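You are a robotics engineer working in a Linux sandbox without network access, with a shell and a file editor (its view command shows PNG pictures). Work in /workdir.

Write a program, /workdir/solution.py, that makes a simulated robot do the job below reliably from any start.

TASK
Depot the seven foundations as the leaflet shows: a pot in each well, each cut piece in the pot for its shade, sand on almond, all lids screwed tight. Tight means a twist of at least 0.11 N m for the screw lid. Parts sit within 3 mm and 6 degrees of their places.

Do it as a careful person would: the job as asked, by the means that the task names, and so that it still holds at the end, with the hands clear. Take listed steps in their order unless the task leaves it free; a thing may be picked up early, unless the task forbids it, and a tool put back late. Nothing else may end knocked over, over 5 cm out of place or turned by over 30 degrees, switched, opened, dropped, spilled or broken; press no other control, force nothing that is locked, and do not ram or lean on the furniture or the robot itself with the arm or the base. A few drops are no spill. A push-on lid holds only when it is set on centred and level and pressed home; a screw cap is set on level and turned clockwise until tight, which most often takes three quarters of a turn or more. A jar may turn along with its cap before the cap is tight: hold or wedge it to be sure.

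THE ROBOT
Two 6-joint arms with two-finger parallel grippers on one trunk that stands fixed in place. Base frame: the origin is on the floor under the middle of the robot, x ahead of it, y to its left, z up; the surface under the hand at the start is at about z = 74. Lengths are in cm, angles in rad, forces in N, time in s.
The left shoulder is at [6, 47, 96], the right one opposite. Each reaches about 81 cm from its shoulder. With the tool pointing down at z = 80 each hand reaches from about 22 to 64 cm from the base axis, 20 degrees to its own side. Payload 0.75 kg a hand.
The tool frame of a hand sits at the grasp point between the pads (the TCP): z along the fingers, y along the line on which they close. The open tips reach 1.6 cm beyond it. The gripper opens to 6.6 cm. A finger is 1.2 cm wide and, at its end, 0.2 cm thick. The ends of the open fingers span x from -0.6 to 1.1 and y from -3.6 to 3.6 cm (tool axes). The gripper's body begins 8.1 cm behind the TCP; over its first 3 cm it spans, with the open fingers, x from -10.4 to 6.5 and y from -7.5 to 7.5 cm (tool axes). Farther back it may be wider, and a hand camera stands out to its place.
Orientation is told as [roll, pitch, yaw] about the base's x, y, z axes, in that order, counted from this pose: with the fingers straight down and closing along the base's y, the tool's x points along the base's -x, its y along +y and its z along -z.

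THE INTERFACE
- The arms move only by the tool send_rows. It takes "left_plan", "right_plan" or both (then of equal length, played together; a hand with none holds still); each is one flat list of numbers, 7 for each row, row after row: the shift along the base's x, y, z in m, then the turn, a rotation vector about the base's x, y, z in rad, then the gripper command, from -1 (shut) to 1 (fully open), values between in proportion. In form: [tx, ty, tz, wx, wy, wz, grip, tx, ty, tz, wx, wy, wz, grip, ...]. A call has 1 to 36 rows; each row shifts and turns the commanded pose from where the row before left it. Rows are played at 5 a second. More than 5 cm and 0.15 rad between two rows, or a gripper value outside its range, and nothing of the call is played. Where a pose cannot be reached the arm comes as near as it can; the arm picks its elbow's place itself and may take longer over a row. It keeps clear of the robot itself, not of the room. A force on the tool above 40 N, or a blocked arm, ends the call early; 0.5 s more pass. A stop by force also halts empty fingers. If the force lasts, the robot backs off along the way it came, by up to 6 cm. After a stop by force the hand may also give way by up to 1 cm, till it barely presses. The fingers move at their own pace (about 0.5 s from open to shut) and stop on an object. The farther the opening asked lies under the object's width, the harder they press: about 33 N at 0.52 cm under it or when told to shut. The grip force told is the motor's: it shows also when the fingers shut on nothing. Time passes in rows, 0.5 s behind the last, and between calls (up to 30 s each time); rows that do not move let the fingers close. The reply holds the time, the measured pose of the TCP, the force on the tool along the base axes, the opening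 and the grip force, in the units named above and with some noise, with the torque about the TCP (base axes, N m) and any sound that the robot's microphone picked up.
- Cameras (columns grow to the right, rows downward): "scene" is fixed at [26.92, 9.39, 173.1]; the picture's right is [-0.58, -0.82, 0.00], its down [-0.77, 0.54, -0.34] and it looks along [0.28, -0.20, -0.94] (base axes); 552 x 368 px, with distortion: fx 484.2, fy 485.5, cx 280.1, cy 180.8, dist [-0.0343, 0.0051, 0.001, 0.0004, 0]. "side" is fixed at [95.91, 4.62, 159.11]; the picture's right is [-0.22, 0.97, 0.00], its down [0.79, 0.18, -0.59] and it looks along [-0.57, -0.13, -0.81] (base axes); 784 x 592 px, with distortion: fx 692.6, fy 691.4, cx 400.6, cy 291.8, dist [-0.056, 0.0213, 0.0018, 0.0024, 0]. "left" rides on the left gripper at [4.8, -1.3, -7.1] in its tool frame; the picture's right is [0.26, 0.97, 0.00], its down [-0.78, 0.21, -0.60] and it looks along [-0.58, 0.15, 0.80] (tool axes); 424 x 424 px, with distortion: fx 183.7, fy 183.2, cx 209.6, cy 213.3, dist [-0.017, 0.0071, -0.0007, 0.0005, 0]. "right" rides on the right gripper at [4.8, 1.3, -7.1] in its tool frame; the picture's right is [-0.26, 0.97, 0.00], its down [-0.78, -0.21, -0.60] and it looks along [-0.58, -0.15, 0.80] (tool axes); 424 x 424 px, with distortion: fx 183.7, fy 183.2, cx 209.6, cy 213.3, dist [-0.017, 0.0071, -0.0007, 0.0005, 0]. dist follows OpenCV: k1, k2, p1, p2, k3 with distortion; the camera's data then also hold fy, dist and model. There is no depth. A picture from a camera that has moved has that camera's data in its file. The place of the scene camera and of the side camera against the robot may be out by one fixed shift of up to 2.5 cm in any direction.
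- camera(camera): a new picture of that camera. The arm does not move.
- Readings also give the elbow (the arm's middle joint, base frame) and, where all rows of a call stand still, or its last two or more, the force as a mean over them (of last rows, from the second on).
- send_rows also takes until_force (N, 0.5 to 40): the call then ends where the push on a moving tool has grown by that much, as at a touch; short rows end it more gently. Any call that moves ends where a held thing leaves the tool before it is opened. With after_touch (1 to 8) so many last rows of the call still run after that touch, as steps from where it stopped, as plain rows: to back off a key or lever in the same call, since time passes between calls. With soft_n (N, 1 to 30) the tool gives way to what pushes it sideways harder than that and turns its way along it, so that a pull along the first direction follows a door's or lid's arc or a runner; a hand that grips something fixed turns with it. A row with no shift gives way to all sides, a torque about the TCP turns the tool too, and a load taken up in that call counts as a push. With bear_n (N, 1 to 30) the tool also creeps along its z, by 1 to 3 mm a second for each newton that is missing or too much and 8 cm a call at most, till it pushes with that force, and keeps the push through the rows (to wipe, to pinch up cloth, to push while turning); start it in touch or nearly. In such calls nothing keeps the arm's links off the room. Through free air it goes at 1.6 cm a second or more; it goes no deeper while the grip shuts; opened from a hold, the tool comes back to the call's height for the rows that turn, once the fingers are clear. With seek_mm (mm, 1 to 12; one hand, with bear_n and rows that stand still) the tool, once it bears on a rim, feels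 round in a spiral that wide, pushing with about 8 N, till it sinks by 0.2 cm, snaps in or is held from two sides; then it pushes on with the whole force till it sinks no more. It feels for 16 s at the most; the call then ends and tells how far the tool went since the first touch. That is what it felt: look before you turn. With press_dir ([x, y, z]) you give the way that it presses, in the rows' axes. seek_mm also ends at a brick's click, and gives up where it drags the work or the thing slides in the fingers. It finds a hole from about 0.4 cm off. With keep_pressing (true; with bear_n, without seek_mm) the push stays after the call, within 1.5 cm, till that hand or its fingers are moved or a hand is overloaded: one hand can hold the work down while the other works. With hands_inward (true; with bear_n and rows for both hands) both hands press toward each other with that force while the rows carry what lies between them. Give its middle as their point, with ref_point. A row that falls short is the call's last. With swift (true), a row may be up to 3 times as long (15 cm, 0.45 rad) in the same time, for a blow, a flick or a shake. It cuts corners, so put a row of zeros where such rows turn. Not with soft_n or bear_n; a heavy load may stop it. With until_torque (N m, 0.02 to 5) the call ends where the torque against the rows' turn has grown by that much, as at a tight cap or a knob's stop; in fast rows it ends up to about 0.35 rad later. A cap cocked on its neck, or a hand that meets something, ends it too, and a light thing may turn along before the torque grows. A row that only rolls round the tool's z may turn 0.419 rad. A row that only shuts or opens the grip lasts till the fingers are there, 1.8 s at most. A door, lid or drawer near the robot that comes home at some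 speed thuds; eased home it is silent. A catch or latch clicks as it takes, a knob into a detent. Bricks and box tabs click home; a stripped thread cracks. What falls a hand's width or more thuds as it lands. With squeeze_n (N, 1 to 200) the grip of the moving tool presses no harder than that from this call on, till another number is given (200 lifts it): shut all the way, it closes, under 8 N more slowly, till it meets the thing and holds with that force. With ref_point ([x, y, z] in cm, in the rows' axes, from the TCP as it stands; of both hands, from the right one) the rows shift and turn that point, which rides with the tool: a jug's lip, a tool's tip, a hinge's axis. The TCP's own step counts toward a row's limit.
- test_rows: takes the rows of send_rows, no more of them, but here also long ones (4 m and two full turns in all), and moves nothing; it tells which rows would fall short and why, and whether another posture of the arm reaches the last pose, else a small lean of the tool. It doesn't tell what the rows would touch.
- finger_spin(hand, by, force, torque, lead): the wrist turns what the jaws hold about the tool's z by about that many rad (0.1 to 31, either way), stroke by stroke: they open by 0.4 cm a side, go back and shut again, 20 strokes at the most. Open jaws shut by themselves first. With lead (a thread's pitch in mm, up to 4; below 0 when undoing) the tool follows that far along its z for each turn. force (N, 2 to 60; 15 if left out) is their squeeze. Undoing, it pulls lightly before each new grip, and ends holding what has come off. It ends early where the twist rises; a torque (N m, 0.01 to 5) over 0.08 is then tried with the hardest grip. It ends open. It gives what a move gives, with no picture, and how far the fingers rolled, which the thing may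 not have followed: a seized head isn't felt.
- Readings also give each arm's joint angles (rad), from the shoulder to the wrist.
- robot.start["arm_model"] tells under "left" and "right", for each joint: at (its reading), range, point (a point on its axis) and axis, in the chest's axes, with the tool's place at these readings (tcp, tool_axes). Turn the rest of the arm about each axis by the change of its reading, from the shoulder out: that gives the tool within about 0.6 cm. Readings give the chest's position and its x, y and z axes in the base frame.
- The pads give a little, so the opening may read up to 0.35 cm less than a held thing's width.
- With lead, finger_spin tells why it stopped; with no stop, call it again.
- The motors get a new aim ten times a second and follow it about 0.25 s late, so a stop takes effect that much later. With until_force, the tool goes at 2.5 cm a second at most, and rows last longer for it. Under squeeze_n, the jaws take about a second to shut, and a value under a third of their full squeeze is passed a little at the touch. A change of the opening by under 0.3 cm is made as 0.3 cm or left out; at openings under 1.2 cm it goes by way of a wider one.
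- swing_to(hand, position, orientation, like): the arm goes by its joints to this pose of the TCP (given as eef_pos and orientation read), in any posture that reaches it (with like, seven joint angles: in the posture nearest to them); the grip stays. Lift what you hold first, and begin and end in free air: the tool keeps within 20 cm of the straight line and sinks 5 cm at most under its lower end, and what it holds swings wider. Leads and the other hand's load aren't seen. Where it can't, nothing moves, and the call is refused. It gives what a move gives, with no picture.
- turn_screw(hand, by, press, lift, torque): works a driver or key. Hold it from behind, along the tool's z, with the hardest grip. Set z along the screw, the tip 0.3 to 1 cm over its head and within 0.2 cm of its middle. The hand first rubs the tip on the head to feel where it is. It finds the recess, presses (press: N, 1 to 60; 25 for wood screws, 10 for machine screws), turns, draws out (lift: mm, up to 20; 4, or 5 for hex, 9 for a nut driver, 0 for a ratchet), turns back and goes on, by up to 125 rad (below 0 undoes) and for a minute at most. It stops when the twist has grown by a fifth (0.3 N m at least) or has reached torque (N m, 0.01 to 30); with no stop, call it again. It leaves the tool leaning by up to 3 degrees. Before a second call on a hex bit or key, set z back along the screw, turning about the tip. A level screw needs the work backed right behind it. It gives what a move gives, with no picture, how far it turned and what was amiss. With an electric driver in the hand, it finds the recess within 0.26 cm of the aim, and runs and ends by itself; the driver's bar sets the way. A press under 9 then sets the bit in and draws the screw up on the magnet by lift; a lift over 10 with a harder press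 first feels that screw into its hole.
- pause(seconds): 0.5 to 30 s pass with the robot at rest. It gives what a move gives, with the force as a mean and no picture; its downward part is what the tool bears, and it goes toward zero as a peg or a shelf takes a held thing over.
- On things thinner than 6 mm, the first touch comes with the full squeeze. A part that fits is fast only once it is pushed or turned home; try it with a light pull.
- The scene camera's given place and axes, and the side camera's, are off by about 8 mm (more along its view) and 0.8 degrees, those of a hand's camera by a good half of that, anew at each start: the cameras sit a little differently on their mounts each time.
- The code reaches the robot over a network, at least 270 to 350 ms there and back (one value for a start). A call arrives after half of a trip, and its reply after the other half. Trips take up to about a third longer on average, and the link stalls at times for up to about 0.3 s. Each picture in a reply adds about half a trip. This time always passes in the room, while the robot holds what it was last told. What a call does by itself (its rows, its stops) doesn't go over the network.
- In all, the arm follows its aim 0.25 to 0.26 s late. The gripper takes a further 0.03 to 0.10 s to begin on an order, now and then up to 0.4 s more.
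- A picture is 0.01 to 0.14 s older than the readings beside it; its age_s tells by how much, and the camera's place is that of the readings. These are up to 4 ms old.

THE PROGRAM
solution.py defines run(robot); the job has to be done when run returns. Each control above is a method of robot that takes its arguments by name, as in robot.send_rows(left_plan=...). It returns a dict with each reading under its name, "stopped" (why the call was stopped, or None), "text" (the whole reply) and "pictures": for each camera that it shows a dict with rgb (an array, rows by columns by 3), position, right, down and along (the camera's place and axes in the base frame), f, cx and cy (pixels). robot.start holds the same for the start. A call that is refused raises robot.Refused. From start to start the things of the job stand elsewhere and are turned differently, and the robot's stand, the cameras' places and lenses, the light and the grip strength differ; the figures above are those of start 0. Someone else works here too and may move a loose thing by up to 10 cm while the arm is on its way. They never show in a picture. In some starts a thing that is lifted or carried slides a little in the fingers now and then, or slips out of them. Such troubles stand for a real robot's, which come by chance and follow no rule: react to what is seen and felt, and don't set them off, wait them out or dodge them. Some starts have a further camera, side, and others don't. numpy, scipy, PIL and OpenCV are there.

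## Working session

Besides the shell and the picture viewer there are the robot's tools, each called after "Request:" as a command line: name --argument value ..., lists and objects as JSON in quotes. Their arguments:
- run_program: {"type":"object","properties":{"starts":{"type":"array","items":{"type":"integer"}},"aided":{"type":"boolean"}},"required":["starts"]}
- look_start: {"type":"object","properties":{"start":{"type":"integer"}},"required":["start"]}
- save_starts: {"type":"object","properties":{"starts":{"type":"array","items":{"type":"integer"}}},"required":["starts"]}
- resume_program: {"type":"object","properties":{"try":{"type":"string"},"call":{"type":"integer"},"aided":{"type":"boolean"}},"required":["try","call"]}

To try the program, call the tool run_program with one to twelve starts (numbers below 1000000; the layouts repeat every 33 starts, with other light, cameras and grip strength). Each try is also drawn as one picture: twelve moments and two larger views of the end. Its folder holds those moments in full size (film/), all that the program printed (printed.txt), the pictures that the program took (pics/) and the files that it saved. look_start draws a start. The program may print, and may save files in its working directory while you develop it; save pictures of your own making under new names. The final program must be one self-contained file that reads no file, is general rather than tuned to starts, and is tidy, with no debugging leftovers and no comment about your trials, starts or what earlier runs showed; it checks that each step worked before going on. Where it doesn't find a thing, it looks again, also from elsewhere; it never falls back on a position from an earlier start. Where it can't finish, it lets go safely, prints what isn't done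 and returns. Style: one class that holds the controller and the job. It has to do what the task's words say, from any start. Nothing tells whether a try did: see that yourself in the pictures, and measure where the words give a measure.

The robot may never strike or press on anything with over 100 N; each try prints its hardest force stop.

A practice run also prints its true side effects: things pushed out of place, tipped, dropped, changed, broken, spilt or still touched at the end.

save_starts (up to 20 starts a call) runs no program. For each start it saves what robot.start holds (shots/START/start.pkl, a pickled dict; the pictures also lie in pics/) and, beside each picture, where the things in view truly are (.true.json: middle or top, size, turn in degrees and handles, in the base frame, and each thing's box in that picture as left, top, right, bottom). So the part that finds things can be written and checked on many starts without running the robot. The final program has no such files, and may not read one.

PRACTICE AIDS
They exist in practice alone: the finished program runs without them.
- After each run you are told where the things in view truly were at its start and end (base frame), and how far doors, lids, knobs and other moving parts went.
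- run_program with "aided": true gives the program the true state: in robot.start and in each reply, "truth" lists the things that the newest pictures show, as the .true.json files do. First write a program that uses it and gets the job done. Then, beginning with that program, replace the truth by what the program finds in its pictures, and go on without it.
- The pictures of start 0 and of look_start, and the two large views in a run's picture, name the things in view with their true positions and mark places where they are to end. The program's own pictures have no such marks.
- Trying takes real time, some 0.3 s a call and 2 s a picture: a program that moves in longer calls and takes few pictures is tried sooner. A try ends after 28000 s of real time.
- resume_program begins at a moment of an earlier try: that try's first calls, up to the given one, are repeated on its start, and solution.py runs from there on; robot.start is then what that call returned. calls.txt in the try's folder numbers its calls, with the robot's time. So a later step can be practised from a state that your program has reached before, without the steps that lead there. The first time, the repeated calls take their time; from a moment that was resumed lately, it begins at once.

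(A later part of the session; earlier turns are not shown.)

```bash
cd /workdir; cat src/c_ctl.py
```

```text
class Depotter:
    """Controls both arms and does the job."""

    class Lost(Exception):
        """A move was stopped, or the thing given as the argument is not where it was thought to be."""

    def __init__(self, robot):
        self.robot = robot
        self.arms = [self.make_arm(name) for name in ("left", "right")]
        self.left, self.right = self.arms
        self.active = self.left
        self.things = [Record(kind=kind, pose=pose((STICK_X, y, PIECE_Z)), loose=True) for y, kind in zip(STICK_Y, PIECES)]
        self.wells = [Record(pose=pose((0, y, PALETTE_Z - WELL_DEPTH)), shade=shade, due=[kind], pot=None, pieces=[],
                             lookout=None, lid=None, set_ons=0, turned=0.0, twists=[0.0], tight=False)
                      for y, shade, kind in zip(WELL_Y, SHADES, PIECES)]
        self.wells[-1].due.append(PIECES[-1])
        self.failed_grips, self.trouble = [], None

    # ------------------------------------------------------------ arm model

    def make_arm(self, name):
        start = self.robot.start
        shoulder = np.array(start["arm_model"][name]["point"][1]) + start["chest position"]
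        arm = Record(name=name, shoulder=shoulder, base=pose(shoulder), grip=OPEN, held=None, parked=False, reply=start,
                     mount=pose(MOUNT[name][:3], turn(MOUNT[name][3:])), errors=np.zeros(24),
                     error_covariance=ERROR_PRIOR,
                     lag=np.r_[np.zeros(6), SAG, FRICTION_BAND, np.zeros(6)], balance=np.ones(3, np.float32),
                     lag_covariance=np.diag(np.r_[AIM_DOUBT, SAG_DOUBT, 0.3 * FRICTION_BAND, [0.003] * 6] ** 2))
        self.read(arm, start)
        arm.aim = forward(arm.q - self.lag_terms(arm.q, np.zeros(6)) @ arm.lag[6:])
        return arm

    @staticmethod
    def read(arm, reply):
        axes = Rotation.from_euler("xyz", reply[arm.name + "_orientation"]).as_matrix() @ DOWN
        arm.q = backward(pose(np.array(reply[arm.name + "_eef_pos"]) - arm.shoulder, axes))
        arm.width = reply[arm.name + "_gripper_width"]

    @staticmethod
    def tool(arm, q=None, errors=None):
        """True pose of the tool.  The errors are joint offsets and twists of the shoulder, the hand and the result."""
        offsets, shoulder, hand, local = (arm.errors if errors is None else errors).reshape(4, 6)
        return nudge(nudge(arm.base, shoulder) @ forward((arm.q if q is None else q) + offsets) @ nudge(np.eye(4), hand), local)

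    @staticmethod
    def joints(arm, tool):
        offsets, shoulder, hand, local = arm.errors.reshape(4, 6)
        return backward(inv(nudge(arm.base, shoulder)) @ nudge(tool, -local) @ inv(nudge(np.eye(4), hand))) - offsets

    @staticmethod
    def from_platform(arm, q):
        """Distance of the hand from the robot's shelf, as it is read and as it truly is."""
        hands = [carry(forward(angles), OPEN_HAND) + arm.shoulder for angles in (q, q + arm.errors[:6])]
        return above_block(np.concatenate(hands), PLATFORM, PLATFORM_Z).min()

    def reaches(self, arm, tool, reach=REACH):
        if norm(wrist_of(tool) - arm.base[:3, 3] - arm.errors[6:9]) > reach + 1.5:
            return False
        q = self.joints(arm, tool)
        return bool(norm(wrist_of(forward(q))) < reach and (q > JOINT_LOW).all() and (q < JOINT_HIGH).all()
                    and self.from_platform(arm, q) > 0.8)

    # ------------------------------------------------------------ motion

    @staticmethod
    def lag_terms(q, side):
        """How sag under the hand's weight, friction and drift add to each commanded joint angle."""
        heights = [carry(forward(q + step), -10 * Z)[2] for step in np.r_[np.zeros((1, 6)), 1e-4 * np.eye(6)]]
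        return np.c_[np.diag((heights[0] - np.array(heights[1:])) / 1e-4), -np.diag(side), np.eye(6)]

    def learn_lag(self, arm, start, side):
        """Update the lag model, whose first part corrects the known aim, from where the joints came to rest."""
        moved = arm.q - start
        side = np.where((side == 0) & (np.abs(moved) > 0.002), np.sign(moved), side)
        aimed = backward(arm.aim)
        by_aim = inv(jacobian(forward, aimed))
        by_aim[:, 3:] = by_aim[:, 3:] @ arm.aim[:3, :3]
        terms = np.c_[by_aim, self.lag_terms(arm.q, side)][side != 0]
        arm.lag_covariance[18:, 18:] += np.eye(6) * (0.003 ** 2 * norm(moved) + 0.0002 ** 2)
        noise = (0.002 ** 2 * np.eye(6) + by_aim @ AIM_JITTER @ by_aim.T)[side != 0][:, side != 0]
        surprise = (arm.q - aimed)[side != 0] - terms @ arm.lag
        size = surprise @ np.linalg.solve(terms @ arm.lag_covariance @ terms.T + noise, surprise)
        self.robot.stat("lag", arm.name, size, side, surprise, norm(moved))  #DBG
        if size > 60: print("      SHORT", round(size), surprise, side, "call", self.robot.n)  #DBG
        lost = np.diag(np.r_[2 * AIM_DOUBT, np.zeros(18)] ** 2) * (size > 60)
        arm.lag_covariance += lost
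        gain = arm.lag_covariance @ terms.T @ inv(terms @ arm.lag_covariance @ terms.T + noise)
        arm.lag = arm.lag + gain @ surprise
        arm.lag_covariance = arm.lag_covariance - gain @ terms @ arm.lag_covariance + lost
        arm.aim = shifted(arm.aim, arm.lag[:3]) @ pose(rotation=turn(arm.lag[3:6]))
        arm.lag[:6] = 0

    @staticmethod
    def lose_aim(arm):
        """After a stop the robot goes on from about where it is."""
        arm.aim = forward(arm.q)
        arm.lag_covariance[:6, :6] += np.diag((2 * AIM_DOUBT) ** 2)

    def play(self, arm, path, width=None, hold=0, then=None, free=True, lead=True, **options):
        """Follow a list of joint vectors, leading each joint by its lag, and stand for hold rows.

        The fingers go to width on the way and to then at the end.  Free tells that the hand touches nothing.
        """
        arm.grip = arm.grip if width is None else min(width, OPEN)
        start, here, side, rows = arm.q, arm.q, np.zeros(6), []
        before = self.tool(arm)
        for q in path:
            moving = np.abs(q - here) > 0.0007
            side, here = (np.where(moving, np.sign(q - here), side), np.where(moving, q, here)) if lead else (side, q)
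            step = twist_between(arm.aim, forward(here - self.lag_terms(here, side) @ arm.lag[6:]))
            count = int(max(norm(step[:3]) / 4.8, norm(step[3:]) / 0.145)) + 1
            row = np.round(step / count / ROW_UNITS, 4)
            rows += [[*row, 2 * arm.grip / OPEN - 1]] * count
            arm.aim = nudge(arm.aim, count * row * ROW_UNITS)
        arm.grip = arm.grip if then is None else min(then, OPEN)
        rows += [[0] * 6 + [2 * arm.grip / OPEN - 1]] * max(hold, not rows)
        for first in range(0, len(rows), 36):
            plan = [float(value) for row in rows[first:first + 36] for value in row]
            try:
                arm.reply = self.robot.send_rows(**{arm.name + "_plan": plan}, **options)
            except self.robot.Refused:
                arm.reply = {**arm.reply, "stopped": "refused"}
            if arm.reply["stopped"]:
                break
        self.read(arm, arm.reply)
        self.forget_local_error(arm, twist_between(before, self.tool(arm)))
        stop = arm.reply["stopped"] or ""
        if stop:
            print("      STOPPED", stop[:150], arm.width, "call", self.robot.n)  #DBG
            self.lose_aim(arm)
        elif free and hold:
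            self.learn_lag(arm, start, side)
        if arm.held and (stop or arm.width < arm.held.kind.width - 0.6):
            raise self.Lost(arm.held)
        if stop and "until_torque" not in options:
            raise self.Lost(None)

    @staticmethod
    def forget_local_error(arm, travel):
        keep = np.r_[np.ones(18), np.full(6, np.exp(-norm(travel[:3]) / 15 - norm(travel[3:]) / 1.0))]
        arm.errors = arm.errors * keep
        arm.error_covariance = arm.error_covariance * np.outer(keep, keep)
        arm.error_covariance[18:, 18:] += np.diag(LOCAL_ERROR ** 2 * (1 - keep[18:] ** 2))

    @staticmethod
    def fractions(twist, step, ease):
        """Stations along a stretch, closer together toward its end if it is to be eased."""
        length = max(norm(twist[:3]) / step, norm(twist[3:]) / (0.035 * step))
        stations = np.linspace(0, 1, int(length * (1.6 if ease else 1)) + 2)[1:]
        return np.sin(stations * np.pi / 2) if ease else stations

    def line(self, arm, targets, step=2.0, start=None):
        """Joint path along straight lines through the target poses."""
        path, start = [], self.tool(arm) if start is None else start
        for index, target in enumerate(targets):
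            twist = twist_between(start, target)
            if norm(twist) < 1e-6:
                continue
            path += [self.joints(arm, nudge(start, part * twist))
                     for part in self.fractions(twist, step, index == len(targets) - 1)]
            start = target
        return path

    def sweep(self, arm, start, end, step=3.6):
        """Joint path between two poses on which the wrist goes straight."""
        first, last = self.joints(arm, start), self.joints(arm, end)
        wrists = wrist_of(forward(first)), wrist_of(forward(last))
        size = np.r_[wrists[1] - wrists[0], np.abs(last - first)[3:].max(), 0, 0]
        return [np.r_[arm_angles(wrists[0] + part * size[:3]), (first + part * (last - first))[3:]]
                for part in self.fractions(size, step, True)]

    def move(self, arm, *targets, step=2.0, **options):
        self.play(arm, self.line(arm, targets, step), **options)

    def settle(self, arm, target, level, height, angle, tries=6, free=True):
        """Bring the fingertips to the target within the given limits, moving as few joints as will do."""
        limits = np.array([level, level, height, angle, angle, angle])
        for _ in range(tries):
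            error = twist_between(self.tool(arm) @ pose(TIP), target @ pose(TIP)) / limits
            if np.abs(error).max() < 1:
                return True
            effect = jacobian(lambda q: self.tool(arm, q) @ pose(TIP), arm.q) / limits[:, None]
            for joints in ([3, 4, 5], [2, 3, 4, 5], [0, 2, 3, 4, 5], [0, 1, 2, 3, 4, 5]):
                step = np.linalg.lstsq(effect[:, joints], error, rcond=None)[0]
                if np.abs(effect[:, joints] @ step - error).max() < 0.7:
                    break
            self.robot.stat("settle", arm.name, error * limits, joints)  #DBG
            self.play(arm, [arm.q + np.eye(6)[:, joints] @ step], hold=2, free=free)
        return False

    def reach_step(self, arm, miss):
        """The turns of the forearm and the wrist that shift what is held sideways, and that of the shoulder for its height."""
        effect = jacobian(lambda q: self.tool(arm, q) @ arm.hold, arm.q)
        return np.linalg.solve(effect[:2, 3:5], miss[:2]), miss[2] / effect[2, 1]

    def ease(self, arm, goal, level, heights, tries, check=None):
        """Let the joints creep till the held thing's foot is over the goal and between the two heights.

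        The wrist centres it.  The shoulder sets its height, pushed too gently to slip and only while it is well
        centred.  Now and then check may measure the goal anew.  Returns the joints at which the arm rests, or None.
        """
        rest = arm.q.copy()
        for count in range(tries):
            if check and count % 6 == 5:
                goal = check()
            miss = goal - self.held_pose(arm)[:3, 3]
            aside, too_low, too_high = norm(miss[:2]), -miss[2] < heights[0], -miss[2] > heights[1]
            self.robot.stat("ease", arm.name, miss, arm.q, 0)  #DBG
            if aside < level and not (too_low or too_high) and count >= 2:
                return rest
            if norm(miss) > 1:
                break
            step, sink = self.reach_step(arm, miss)
            push = 0.8 * arm.lag[13] + 0.4 * max(abs(sink) - 0.005, 0)
            wanted = too_low or too_high and aside < max(1.5 * level, -miss[2] - 0.15)
            rest[3:5] += 0.3 * step
            self.play(arm, [rest + wanted * np.sign(sink) * push * np.eye(6)[1]], hold=int(wanted), free=False, lead=False)
            rest[1] = arm.q[1]
        return None

    def room(self, points, ignore=()):
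        """Least distance of the points from all that stands on the table.  The leaflet is never close beside a thing."""
        beside = [4.5 - norm(points - thing.pose[:3, 3], axis=1) for thing in ignore if thing]
        gaps = [above_block(points, RACK, RACK_Z), np.max([from_leaflet(points), *beside], 0)]
        gaps += [above_post(points, np.array([STICK_X, y]), STICK_RADIUS, STICK_Z) for y in STICK_Y]
        gaps += [from_thing(points, thing.kind, thing.pose) for thing in self.things
                 if not any(thing is other for other in ignore)]
        return float(np.min(gaps))

    @staticmethod
    def headroom(points):
        """Least height of the points above the table, the mat and the palette."""
        return float(np.min([points[:, 2] - TABLE_Z, above_block(points, MAT, MAT_Z),
                             above_block(points, np.add(PALETTE, (-0.7, 0.7, -0.7, 0.7)), PALETTE_Z)]))

    def load_points(self, arm):
        points = hand_points(arm.width)
        return np.r_[points, hull_of(arm.held.kind, arm.hold)] if arm.held else points

    def travel(self, arm, target, **options):
        """Go to a pose in free air by the lowest way that clears everything."""
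        start, points = self.tool(arm), self.load_points(arm)

        def clearance(q):
            swept = carry(self.tool(arm, q), points)
            return min(self.room(swept, [arm.held]), self.headroom(swept), self.from_platform(arm, q))

        at_ends = min(clearance(arm.q), clearance(self.joints(arm, target)))
        far = norm((target - start)[:2, 3]) > 8
        for rise in (0, 2, 4, 6, 8, 11, 14)[int(far):]:
            height = min(start[2, 3], target[2, 3]) + rise
            first, last = (self.within_reach(arm, shifted(end, max(height - end[2, 3], 0) * Z)) for end in (start, target))
            if all(clearance(q) > min(1.5, at_ends + rise / 2 - 0.1) for q in self.sweep(arm, first, last, 1.5)):
                break
        path = self.line(arm, [first]) + self.sweep(arm, first, last) + self.line(arm, [target], start=last)
        self.play(arm, path, **{"hold": 2, **options})

    def within_reach(self, arm, tool):
        """The pose, drawn toward the shoulder if it lies too far out."""
        outward = wrist_of(tool) - arm.base[:3, 3] - arm.errors[6:9]
        return shifted(tool, -outward * max(1 - (REACH + 0.5) / norm(outward), 0) * (1, 1, 0))

    # ------------------------------------------------------------ calibration

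    def picture(self, name):
        return make_view(self.robot.camera(camera=name)["pictures"][name])

    def hand_view(self, arm, view=None, q=None):
        """The hand camera's picture at its pose in the work frame, with the fingers masked."""
        view = view or self.picture(arm.name)
        view = hide(altered(view, pose=arm.mount, rgb=view.rgb * arm.balance), finger_hulls(arm.width), 2)
        return altered(view, pose=self.tool(arm, q) @ arm.mount)

    def doubt(self, arm, q=None):
        """How the tool's pose depends on the arm's errors, and its covariance."""
        sensitivity = jacobian(lambda errors: self.tool(arm, q, errors), arm.errors)
        return sensitivity, sensitivity @ arm.error_covariance @ sensitivity.T

    def correct(self, arm, fit, q=None, slack=spread(0.01, 0.0005)):
        """Update the arm's errors from the fit, about the TCP, of a body whose place is known."""
        sensitivity, covariance = self.doubt(arm, q)
        noise = inv(fit.information + inv(spread(10.0, 1.0)))
        gain = arm.error_covariance @ sensitivity.T @ inv(covariance + noise + slack)
        arm.errors = arm.errors - gain @ noise @ fit.evidence
        arm.error_covariance = arm.error_covariance - gain @ sensitivity @ arm.error_covariance

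    def register(self, arm, view, q=None, search=False):
        """Correct the arm's model by where the view shows the fixture.  Returns the corrected view."""
        covariance, pivot = self.doubt(arm, q)[1], self.tool(arm, q)[:3, 3]
        if search:
            found = search_fixture(view, np.zeros(2), 9, np.radians([-6, -3, 0, 3, 6]), np.radians([-4, 0, 4]))
            fit = fit_edges([view], fixture_edges, found.pose, spread(2.0, 0.08), (2, 1.5), pivot)
            fit.evidence = fit.information @ twist_between(pose(pivot), fit.pose @ pose(pivot))
        else:
            bare = hide(view, [hull_of(thing.kind, self.tool(arm) @ arm.hold if thing is arm.held else thing.pose)
                               for thing in self.things])
            doubt = 25 * np.sqrt(np.trace(covariance[:3, :3])) + 200 * np.sqrt(np.trace(covariance[3:, 3:]))
            reaches = [reach for reach in (10, 7, 5, 4) if reach < 2 * doubt] + [3, 2, 1.5]
            fit = fit_edges([bare], fixture_edges, np.eye(4), 4 * covariance, reaches, pivot)
        view.fit = fit  #DBG
        registered = fit.matched >= (150 if search else 30) and fit.share >= (0.6 if search else 0.45)
        if registered:
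            self.correct(arm, fit, q)
        return altered(view, pose=self.tool(arm, q) @ arm.mount, registered=registered)

    def look(self, arm):
        return self.register(arm, self.hand_view(arm))

    def find_fixture(self):
        """Set the work frame from the first camera that shows the fixture.  Returns whether one does."""
        for name in ("scene", "side", "left", "right"):
            if name in self.robot.start["pictures"]:
                tilts = np.radians([-4, 0, 4] if name in MOUNT else [0])
                fit = search_fixture(self.picture(name), np.array([48.0, 0.0]), 28, np.radians(np.arange(-45, 46, 3)), tilts)
                print("fixture", name, round(fit.share, 2), fit.matched)  #DBG
                if fit.share > 0.4 and fit.matched > 120:
                    work = pose(carry(fit.pose, PALETTE_Z * Z) * (1, 1, 0), turn(yaw_of(fit.pose) * Z))
                    for arm in self.arms:
                        arm.base = inv(work) @ pose(arm.shoulder)
                    return True
        for arm in self.arms:
            self.play(arm, self.sweep(arm, self.tool(arm), arm.base @ PARKED), hold=2)
        return False

    def park(self, arm):
        if not arm.parked:
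            self.travel(arm, arm.base @ PARKED, hold=0)
            arm.parked = True

    def take_turn(self, arm):
        """Clear the table for this arm."""
        self.park(self.right if arm is self.left else self.left)
        self.active, arm.parked = arm, False

    def survey_poses(self, arm):
        """Poses from which the hand camera sees the fixture and this arm's half of the table."""
        side = 1 if arm is self.left else -1
        for x, y, z, yaw, lean in ((-13, 9, 93, 0, 0), (-17, 8, 90, -45, 10), (-8, 12, 88, -80, 10), (-4, 22, 92, -90, 0),
                                   (-19, 27, 93, -15, 0), (-4, 29, 93, -15, 0), (8, 27, 94, -20, 15), (-3, 12, 86, -10, 15)):
            options = (pose((x - back, side * (y + back), z), pointing(np.radians(side * yaw), np.radians(lean)))
                       for back in range(15))
            yield next(tool for tool in options if self.reaches(arm, tool))

    def calibrate(self, arm):
        """Tour the survey poses; find the camera's mount from the fingers and the arm's errors from the fixture.

        Returns the views, or none if too few of them show the fixture.
        """
        self.take_turn(arm)
        arm.errors, arm.error_covariance = np.zeros(24), ERROR_PRIOR
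        shots, registered = [], 0
        for target in self.survey_poses(arm):
            self.play(arm, self.sweep(arm, self.tool(arm), target), width=OPEN, hold=3)
            shots.append((self.picture(arm.name), arm.q))
        fingers = find_fingers([view for view, _ in shots], arm.mount)
        arm.mount = inv(fingers.pose) @ arm.mount
        print(arm.name, "fingers", fingers.matched, round(fingers.share, 2), end=" | ")  #DBG
        for view, q in shots:
            view = self.register(arm, self.hand_view(arm, view, q), q, search=registered < 3)
            registered += view.registered
            self.forget_local_error(arm, np.full(6, 100.0))
            print(view.fit.matched, round(view.fit.share, 2), end="; " if q is not arm.q else "\n")  #DBG
        if registered < 4:
            return []
        arm.balance = arm.balance * white_balance([self.hand_view(arm, view, q) for view, q in shots])
        return [self.hand_view(arm, view, q) for view, q in shots]
```

```bash
cd /workdir; sed -n 1,360p src/d_job.py
```

```text
    # ------------------------------------------------------------ finding things

    def of_kind(self, kind):
        return [thing for thing in self.things if thing.kind is kind]

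    def missing(self, kind):
        return len(self.of_kind(kind)) < kind.count

    def discover(self, views, kind, on_fixture=False):
        """Add what the views show of a kind and is not yet known."""
        known = [STICK_HULL + (STICK_X, y, 0) for y in STICK_Y] + [hull_of(thing.kind, thing.pose) for thing in self.things]
        for fit in detect([hide(view, known, 1) for view in views], kind, on_fixture):
            gaps = [norm(thing.pose[:2, 3] - fit.pose[:2, 3]) - 0.35 * (thing.kind.width + kind.width) for thing in self.things]
            if self.missing(kind) and min(gaps) > 0:
                self.things.append(Record(kind=kind, pose=fit.pose, loose=True))
                print("found", kind.name, fit.pose[:3, 3].round(1), round(np.degrees(tilt_of(fit.pose))), round(fit.score, 2), round(fit.vote, 2))  #DBG

    def vantages(self, arm, point):
        """Poses from which the hand camera sees the table about a point."""
        facing = self.bearing(arm, point)
        for ahead, yaw in ((-6, 0), (0, 0.9), (6, 0), (0, -0.9)):
            spot = point + turn(facing * Z) @ (ahead * X)
            tool = self.within_reach(arm, pose((*spot[:2], 91), pointing(facing + yaw, 0)))
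            if self.reaches(arm, tool, REACH + 1) and self.room(carry(tool, hand_points(OPEN))) > 1.5:
                yield tool

    def tour(self, arm, targets):
        self.take_turn(arm)
        views = []
        for target in targets:
            self.travel(arm, target, width=OPEN)
            views.append(self.look(arm))
            self.note("tour", views[-1])  #DBG
        return views

    def search(self, kind, near=None):
        """Look for missing things of a kind: about the given place, then over the whole table."""
        tours = [] if near is None else [(self.active, self.vantages(self.active, near))]
        for arm in sorted(self.arms, key=lambda arm: arm is not self.active):
            side = 1 if arm is self.left else -1
            for spot in ((-14, 8), (-8, 30), (14, 32)):
                tours.append((arm, self.vantages(arm, np.array([spot[0], side * spot[1], MAT_Z]))))
        for arm, targets in tours:
            if self.missing(kind):
                print("search", kind.name, arm.name)  #DBG
                self.discover(self.tour(arm, targets), kind, near is not None)

    def prepare(self):
        """Find the fixture, calibrate both arms and find the pots and the lids."""
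        tours = [self.calibrate(arm) for arm in self.arms] if self.find_fixture() else [[]]
        if not all(tours):
            return False
        for view in sum(tours, []): self.note("survey", view)  #DBG
        for kind in (POT, LID):
            self.discover(sum(tours, []), kind)
        for kind in (POT, LID):
            self.search(kind)
        return True

    # ------------------------------------------------------------ planning

    @staticmethod
    def bearing(arm, point):
        return np.arctan2(point[1] - arm.base[1, 3], point[0] - arm.base[0, 3])

    def stretch(self, arm, tool):
        return norm(wrist_of(forward(self.joints(arm, tool))))

    def comfort(self, arm, tool, opening, ignore, reach=REACH):
        """How well the hand fits into this pose, or None if it does not."""
        if any((np.abs(twist_between(tool, failed)) < (1, 1, 1, 0.3, 0.3, 0.3)).all() for failed in self.failed_grips):
            return None
        if not (self.reaches(arm, tool, reach - 0.4) and self.reaches(arm, shifted(tool, 3.5 * Z))):
            return None
        hand = carry(tool, hand_points(opening))
        room, headroom = self.room(hand, ignore), self.headroom(hand)
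        if room < 0.25 or headroom < 0.03:
            return None
        spin, strain = self.joints(arm, tool)[5], max(self.stretch(arm, tool) - STEADY_REACH, 0)
        return min(room, 1.2) + 3 * min(headroom, 0.4) - abs(np.sin(spin)) - 0.3 * abs(spin) - 0.6 * strain

    def stance(self, arm, kind, frame, lean, opening, ignore, reach=REACH):
        """The best yaw of the hand about a thing in this pose, or None."""
        options = [(self.comfort(arm, frame @ grip_pose(kind, yaw, lean), opening, ignore, reach), yaw) for yaw in kind.turns]
        return max((option for option in options if option[0] is not None), default=(None, None))[1]

    def plan(self, arm, thing, start, goal, leans, reach, ignore):
        """The easiest way for the arm to take the thing from the start to the goal, or None.

        Its effort grows with the lean's place in the list and with the arm's stretch at the start.
        """
        kind, ignore, plans = thing.kind, [thing, *ignore], []
        for rank, lean in enumerate(leans):
            give = self.stance(arm, kind, goal, lean, kind.width + 0.8, ignore, reach)
            take = None if give is None else self.stance(arm, kind, start, lean, kind.width + 1.4, ignore)
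            if take is not None:
                strain = max(self.stretch(arm, start @ grip_pose(kind, take, lean)) - FIRM_REACH + 0.5, 0)
                effort = rank + 2 * strain
                plans.append(Record(arm=arm, thing=thing, lean=lean, yaw=take, skew=np.eye(4), relay=False, effort=effort,
                                    cost=effort + self.stretch(arm, goal @ grip_pose(kind, give, lean)) / 3,
                                    goal=goal @ pose(rotation=turn((give - take) * Z))))
                if not strain:
                    break
        return min(plans, key=lambda plan: plan.cost, default=None)

    def best_plan(self, thing, start, goal, fine=False, ignore=()):
        """The easier plan of the two arms.  Fine work is done with the camera overhead and the arm well bent."""
        leans, reach = (OVERHEAD, STEADY_REACH if thing.kind is LID else REACH) if fine else (UPRIGHT, REACH)
        plans = [self.plan(arm, thing, start, goal, leans, reach, ignore) for arm in self.arms]
        return min(filter(None, plans), key=lambda plan: plan.cost, default=None)

    def free_spots(self, thing):
        """Free places on the mat in front of the palette, those best reached by both arms first."""
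        spots = [np.array([x, y, MAT_Z]) for x in (-12.3, -10.5, -8.7) for y in np.arange(-24, 24.1, 1.5)]
        spots = [spot for spot in spots if self.room(spot[None] + 0.5 * Z, [thing]) > 4.2]
        return sorted(spots, key=lambda spot: max(norm(spot - arm.base[:3, 3]) for arm in self.arms))

    def relay_plan(self, thing, goal, fine, ignore):
        """A plan to set the thing down where it can be taken on to the goal.  Its cost is the larger of the two.

        A pot that cannot be gripped squarely is gripped askew; the closing fingers turn it.
        """
        plans = []
        for skew in (pose(rotation=turn(angle * Z)) for angle in ((0, 0.35, -0.35) if thing.kind is POT else (0,))):
            for spot in self.free_spots(thing)[:24:3]:
                first = self.best_plan(thing, thing.pose @ skew, pose(spot, turn(np.pi / 4 * Z)))
                second = first and self.best_plan(thing, first.goal, goal, fine, ignore)
                if second:
                    plans.append((first.cost + second.cost, altered(first, cost=max(first.cost, second.cost), skew=skew, relay=True)))
            if plans:
                return min(plans, key=lambda option: option[0])[1]
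        return None

    def choose(self, thing, goal, ignore):
        """The direct plan, unless it is much easier to set the thing down on the way and grip it anew."""
        fine = thing.kind is not POT
        plan = self.best_plan(thing, thing.pose, goal, fine, ignore)
        aslant = fine and tilt_of(thing.pose) > 0.06
        if plan is None or aslant or plan.effort > 8.5:
            relay = self.relay_plan(thing, goal, fine, ignore)
            if relay and (plan is None or aslant or relay.cost < plan.cost - 2.5):
                print("relay", relay.goal[:3, 3], plan and np.degrees(plan.lean), relay.skew[1, 0])  #DBG
                return relay
        return plan

    def fetch(self, kind, goal, side, ignore=()):
        """Take up the loose thing that lies farthest to the given side, in a grip that suits the goal."""
        if not any(thing.loose for thing in self.of_kind(kind)):
            self.search(kind)
        loose = sorted((thing for thing in self.of_kind(kind) if thing.loose), key=lambda thing: -side * thing.pose[1, 3])
        for thing in loose:
            for _ in range(4):
                plan = self.choose(thing, goal, ignore)
                if plan is None:
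                    break
                if self.pick(plan):
                    if not plan.relay:
                        return plan
                    self.put_down(plan.arm, plan.goal)
        raise self.Lost(loose[0] if loose else None)

    # ------------------------------------------------------------ taking and letting go

    def sight(self, arm, thing):
        """Measure a thing that lies right before the hand.  A piece on its stick is a landmark instead."""
        kind, view = thing.kind, self.look(arm)
        if on_stick(thing):
            fit = refine(view, kind, thing.pose, spread(0.25, 1e-3), 0.4, self.tool(arm)[:3, 3])
        else:
            fit = measure([view], kind, thing.pose[:3, 3], 0.8)
        print("   sight", round(fit.score, 2), fit.pose[:3, 3] - thing.pose[:3, 3], view.fit.matched)  #DBG
        self.note("sight", view, kind, fit.pose)  #DBG
        if fit.score < kind.clear:
            raise self.Lost(thing)
        if on_stick(thing):
            self.correct(arm, fit, slack=LANDMARK_SLACK)
        else:
            change = yaw_of(thing.pose) - yaw_of(fit.pose)
            change = np.round(change / (np.pi / 2)) * np.pi / 2 if kind is POT else change
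            thing.pose = fit.pose @ pose(rotation=turn(change * Z))

    def close(self, arm, kind):
        """Shut the fingers gently while the arm stays as it is.  Returns whether they hold such a thing."""
        self.play(arm, [arm.q], then=0, hold=1, free=False, squeeze_n=kind.squeeze)
        for _ in range(3):
            if arm.reply[arm.name + "_grip_force"] < 0.5 * kind.squeeze:
                self.play(arm, [], hold=2, free=False)
        return -0.3 < arm.width - kind.width < 0.12

    def pick(self, plan):
        """Grip the thing and lift it.  Returns False if the grip fails or, seen from near by, does not suit."""
        arm, thing, kind = plan.arm, plan.thing, plan.thing.kind
        print("pick", kind.name, arm.name, round(np.degrees(plan.lean)), thing.pose[:3, 3].round(1), "call", self.robot.n)  #DBG
        grip, tilt = plan.skew @ grip_pose(kind, plan.yaw, plan.lean), tilt_of(thing.pose)
        self.take_turn(arm)
        self.travel(arm, shifted(thing.pose @ grip, (kind.height + 1.3) * Z), width=kind.width + 2.9)
        self.sight(arm, thing)
        tool = thing.pose @ grip
        if tilt_of(thing.pose) > tilt + 0.1 or self.comfort(arm, tool, kind.width + 1.4, [thing], REACH + 0.4) is None:
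            print("   replan")  #DBG
            return False
        descent = self.line(arm, [shifted(tool, (kind.height - kind.grip_height + 0.6) * Z), tool], 1.5)
        self.play(arm, [arm.q] * 3 + descent, width=kind.width + 1.4, hold=2)
        arrived = norm(twist_between(self.tool(arm), tool)[:3]) < 0.7
        if arrived:
            self.settle(arm, tool, 0.1, 0.1, 0.02)
        if not (arrived and self.close(arm, kind)):
            print("   NO GRIP", arrived, arm.width, twist_between(self.tool(arm), tool)[:3])  #DBG
            self.failed_grips.append(tool)
            self.back_off(arm, kind.width)
            return False
        print("   grip", arm.width, arm.reply[arm.name + "_grip_force"], twist_between(self.tool(arm), tool)[:3], round(self.stretch(arm, tool), 1))  #DBG
        arm.held, arm.hold = thing, inv(self.tool(arm)) @ thing.pose @ plan.skew
        arm.hold[1, 3] -= middle_of(kind, arm.hold)[1]
        arm.grasp = arm.hold
        self.move(arm, shifted(self.tool(arm), 2.0 * Z), hold=2)
        if kind is POT:
            self.check_hold(arm)
        return True

    def check_hold(self, arm, view=None):
        """Measure how the held thing sits in the fingers."""
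        view, kind = view or self.look(arm), arm.held.kind
        grasp = self.tool(arm) @ arm.grasp
        doubt = spread(0.15, 0.03) if kind is POT else spread((0.15, 0.15, 0.005), 0.002)
        fit = refine(view, kind, grasp, doubt, 0.4)
        print("   hold", round(fit.score, 2), fit.twist[:3])  #DBG
        self.note("hold", view, kind, fit.pose, grasp)  #DBG
        if fit.score > kind.clear:
            arm.hold = inv(self.tool(arm)) @ fit.pose

    def held_pose(self, arm):
        return self.tool(arm) @ arm.hold

    def bring(self, arm, goal, height):
        """Carry the held thing to the given height above the goal."""
        self.travel(arm, shifted(goal, height * Z) @ inv(arm.hold))

    def let_go(self, arm, rest=None, rise=3.0):
        thing, arm.held = arm.held, None
        thing.pose = self.held_pose(arm)
        self.play(arm, [arm.q if rest is None else rest], width=thing.kind.width + 0.7, free=False, lead=False)
        if arm.width < thing.kind.width + 0.3:
            self.play(arm, [], free=False)
        print("   let go", twist_between(thing.pose, self.held_pose(arm)), arm.width, arm.reply[arm.name + "_grip_force"])  #DBG
        self.note("open", self.hand_view(arm), thing.kind, self.held_pose(arm))  #DBG
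        self.move(arm, shifted(self.tool(arm), rise * Z), hold=2)

    def put_down(self, arm, goal):
        thing = arm.held
        self.bring(arm, goal, 1.5)
        self.check_hold(arm)
        self.move(arm, shifted(goal, -0.1 * Z) @ inv(arm.hold), step=0.7, hold=1, free=False)
        self.let_go(arm)
        thing.pose = resting(thing.kind, thing.pose[:3, 3], yaw_of(thing.pose))

    def set_aside(self, arm):
        """Put the held thing down on the nearest free place of the mat that this grip can reach, or else right here."""
        thing = arm.held
        self.move(arm, self.within_reach(arm, shifted(self.tool(arm), 2.0 * Z)), hold=2)
        here, yaw = self.held_pose(arm)[:3, 3], yaw_of(self.held_pose(arm))
        goals = (pose(spot, turn((yaw + change) * Z)) for spot in sorted(self.free_spots(thing), key=lambda spot: norm(spot - here))
                 for change in sorted(ANY_TURN[::2], key=abs))
        goals = (goal for goal in goals if self.comfort(arm, goal @ inv(arm.hold), thing.kind.width + 0.8, [thing]) is not None)
        self.put_down(arm, next(goals, resting(thing.kind, here, yaw)))

    def back_off(self, arm, width):
        """Open the fingers beyond the width and draw the hand up."""
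        arm.held = None
        self.play(arm, [arm.q], then=max(arm.width, width) + 0.7, hold=1, free=False)
        self.move(arm, self.within_reach(arm, shifted(self.tool(arm), 4 * Z)), hold=2)

    def recover(self, thing):
        """Clear the hand and look for the thing that was lost.  A piece found nowhere else may still be on its stick."""
        arm, carried = self.active, self.active.held
        print("LOST", thing and thing.kind.name, "held" if arm.held else "", self.tool(arm)[:3, 3], arm.width, "call", self.robot.n)  #DBG
        self.failed_grips = []
        if carried:
            carried.pose, arm.held = self.held_pose(arm), None
            self.play(arm, [], hold=5, free=False)
            if arm.width > carried.kind.width - 0.6:
                arm.held = carried
                return self.set_aside(arm)
        self.back_off(arm, thing.kind.width if thing else 0)
        if thing:
            self.things = [other for other in self.things if other is not thing]
            self.search(thing.kind, thing.pose[:3, 3])
            if self.missing(thing.kind) and not carried and on_stick(thing):
                self.things.append(thing)

    # ------------------------------------------------------------ pots

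    def insert_pot(self, arm, goal):
        """Dip one corner into the well, push it into the well's corner, then level the pot and lower it."""
        inward = np.sign(arm.base[:3, 3] - goal[:3, 3]) * (1, 1, 0)
        corner = goal[:3, 3] + POT_HALF * inward

        def slanted(slant, push, height):
            frame = nudge(goal, np.r_[push * inward + height * Z, slant * np.cross(Z, inward)], corner)
            return frame @ inv(arm.hold)

        self.travel(arm, slanted(0.1, -0.25, WELL_DEPTH + 0.9))
        view = self.look(arm)
        self.note("over", view, POT, self.held_pose(arm))  #DBG
        self.move(arm, slanted(0.1, -0.25, WELL_DEPTH + 0.2), hold=2)
        self.settle(arm, slanted(0.1, -0.25, WELL_DEPTH + 0.2), 0.12, 0.15, 0.02)
        for stage in ((0.1, -0.25, WELL_DEPTH - 0.5), (0.1, 0.25, WELL_DEPTH - 0.6), (0, 0.2, -0.1), (0, 0, -0.2)):
            self.move(arm, slanted(*stage), step=0.4, hold=1, free=False)
        error = twist_between(goal, self.held_pose(arm))
        print("   inserted", error)  #DBG
        return error[2] < 0.3

    @staticmethod
    def find_neck(views, frame):
        """Fit the neck of a pot that stands in its well."""
        return fit_edges([tinted(view, POT) for view in views], neck_edges, frame, spread((0.06, 0.06, 0.03), 0.003), (2, 1.5, 1.5), least=1.0)

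    def place_pot(self, well):
        plan = self.fetch(POT, well.pose, -1)
        arm, pot = plan.arm, plan.thing
        if not self.insert_pot(arm, plan.goal):
            self.set_aside(arm)
            return False
        self.let_go(arm)
        view = self.look(arm)
        fit = self.find_neck([view], well.pose)
        print("   neck", round(fit.share, 2), fit.matched, fit.twist[:2])  #DBG
        self.note("placed", view, POT, fit.pose)  #DBG
        if fit.share < 0.3:
            raise self.Lost(pot)
        pot.pose, pot.loose, well.pot = fit.pose, False, pot
        return True

    # ------------------------------------------------------------ pieces

    @staticmethod
    def find_face(views, kind, frame):
        """Fit the top of a piece that lies in its pot."""
        face = altered(kind, edges=partial(face_edges, kind.height))
        views = [tinted(view, kind) for view in views]
        start = scan(views, face, [frame], square_of_shifts(0.42, step=0.06))
        return fit_edges(views, face.edges, frame, spread((0.3, 0.3, 0.02), 0.003), (2.5, 2, 1.5, 1.5), None, kind.least, kind.noise,
                         np.r_[(start - frame)[:3, 3], 0, 0, 0])

    def examine(self, well):
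        """Measure the pot's neck and the top piece in it from above and from both sides."""
        (arm, above), piece, views = well.lookout, well.pieces[-1], []
        back = -3 * turn(self.bearing(arm, above[:3, 3]) * Z) @ X
        self.take_turn(arm)
        for swing in np.array([0, 5.5, -5.5]) / norm((above - arm.base)[:2, 3]):
            self.travel(arm, nudge(above, np.r_[bool(swing) * back, swing * Z], arm.base[:3, 3]), width=piece.kind.width + 0.7)
            views.append(self.look(arm))
        neck = self.find_neck(views, well.pose)
        well.pot.pose = pose((*neck.pose[:2, 3], well.pose[2, 3]))
        seats = POT_FLOOR + np.cumsum([0] + [lower.kind.height for lower in well.pieces[:-1]])
        fits = [self.find_face(views, each.kind, shifted(well.pot.pose, seat * Z)) for each, seat in zip(well.pieces, seats)]
        piece.pose = pose((*fits[-1].pose[:2, 3], well.pose[2, 3] + seats[-1]))
        print("   piece", piece.kind.name, [round(fit.share, 2) for fit in fits], fits[-1].twist[:3], "pot", round(neck.share, 2), neck.twist[:3], self.offsets(well))  #DBG
        for view in views: self.note("examine", view, piece.kind, piece.pose, well.pot.pose)  #DBG
```

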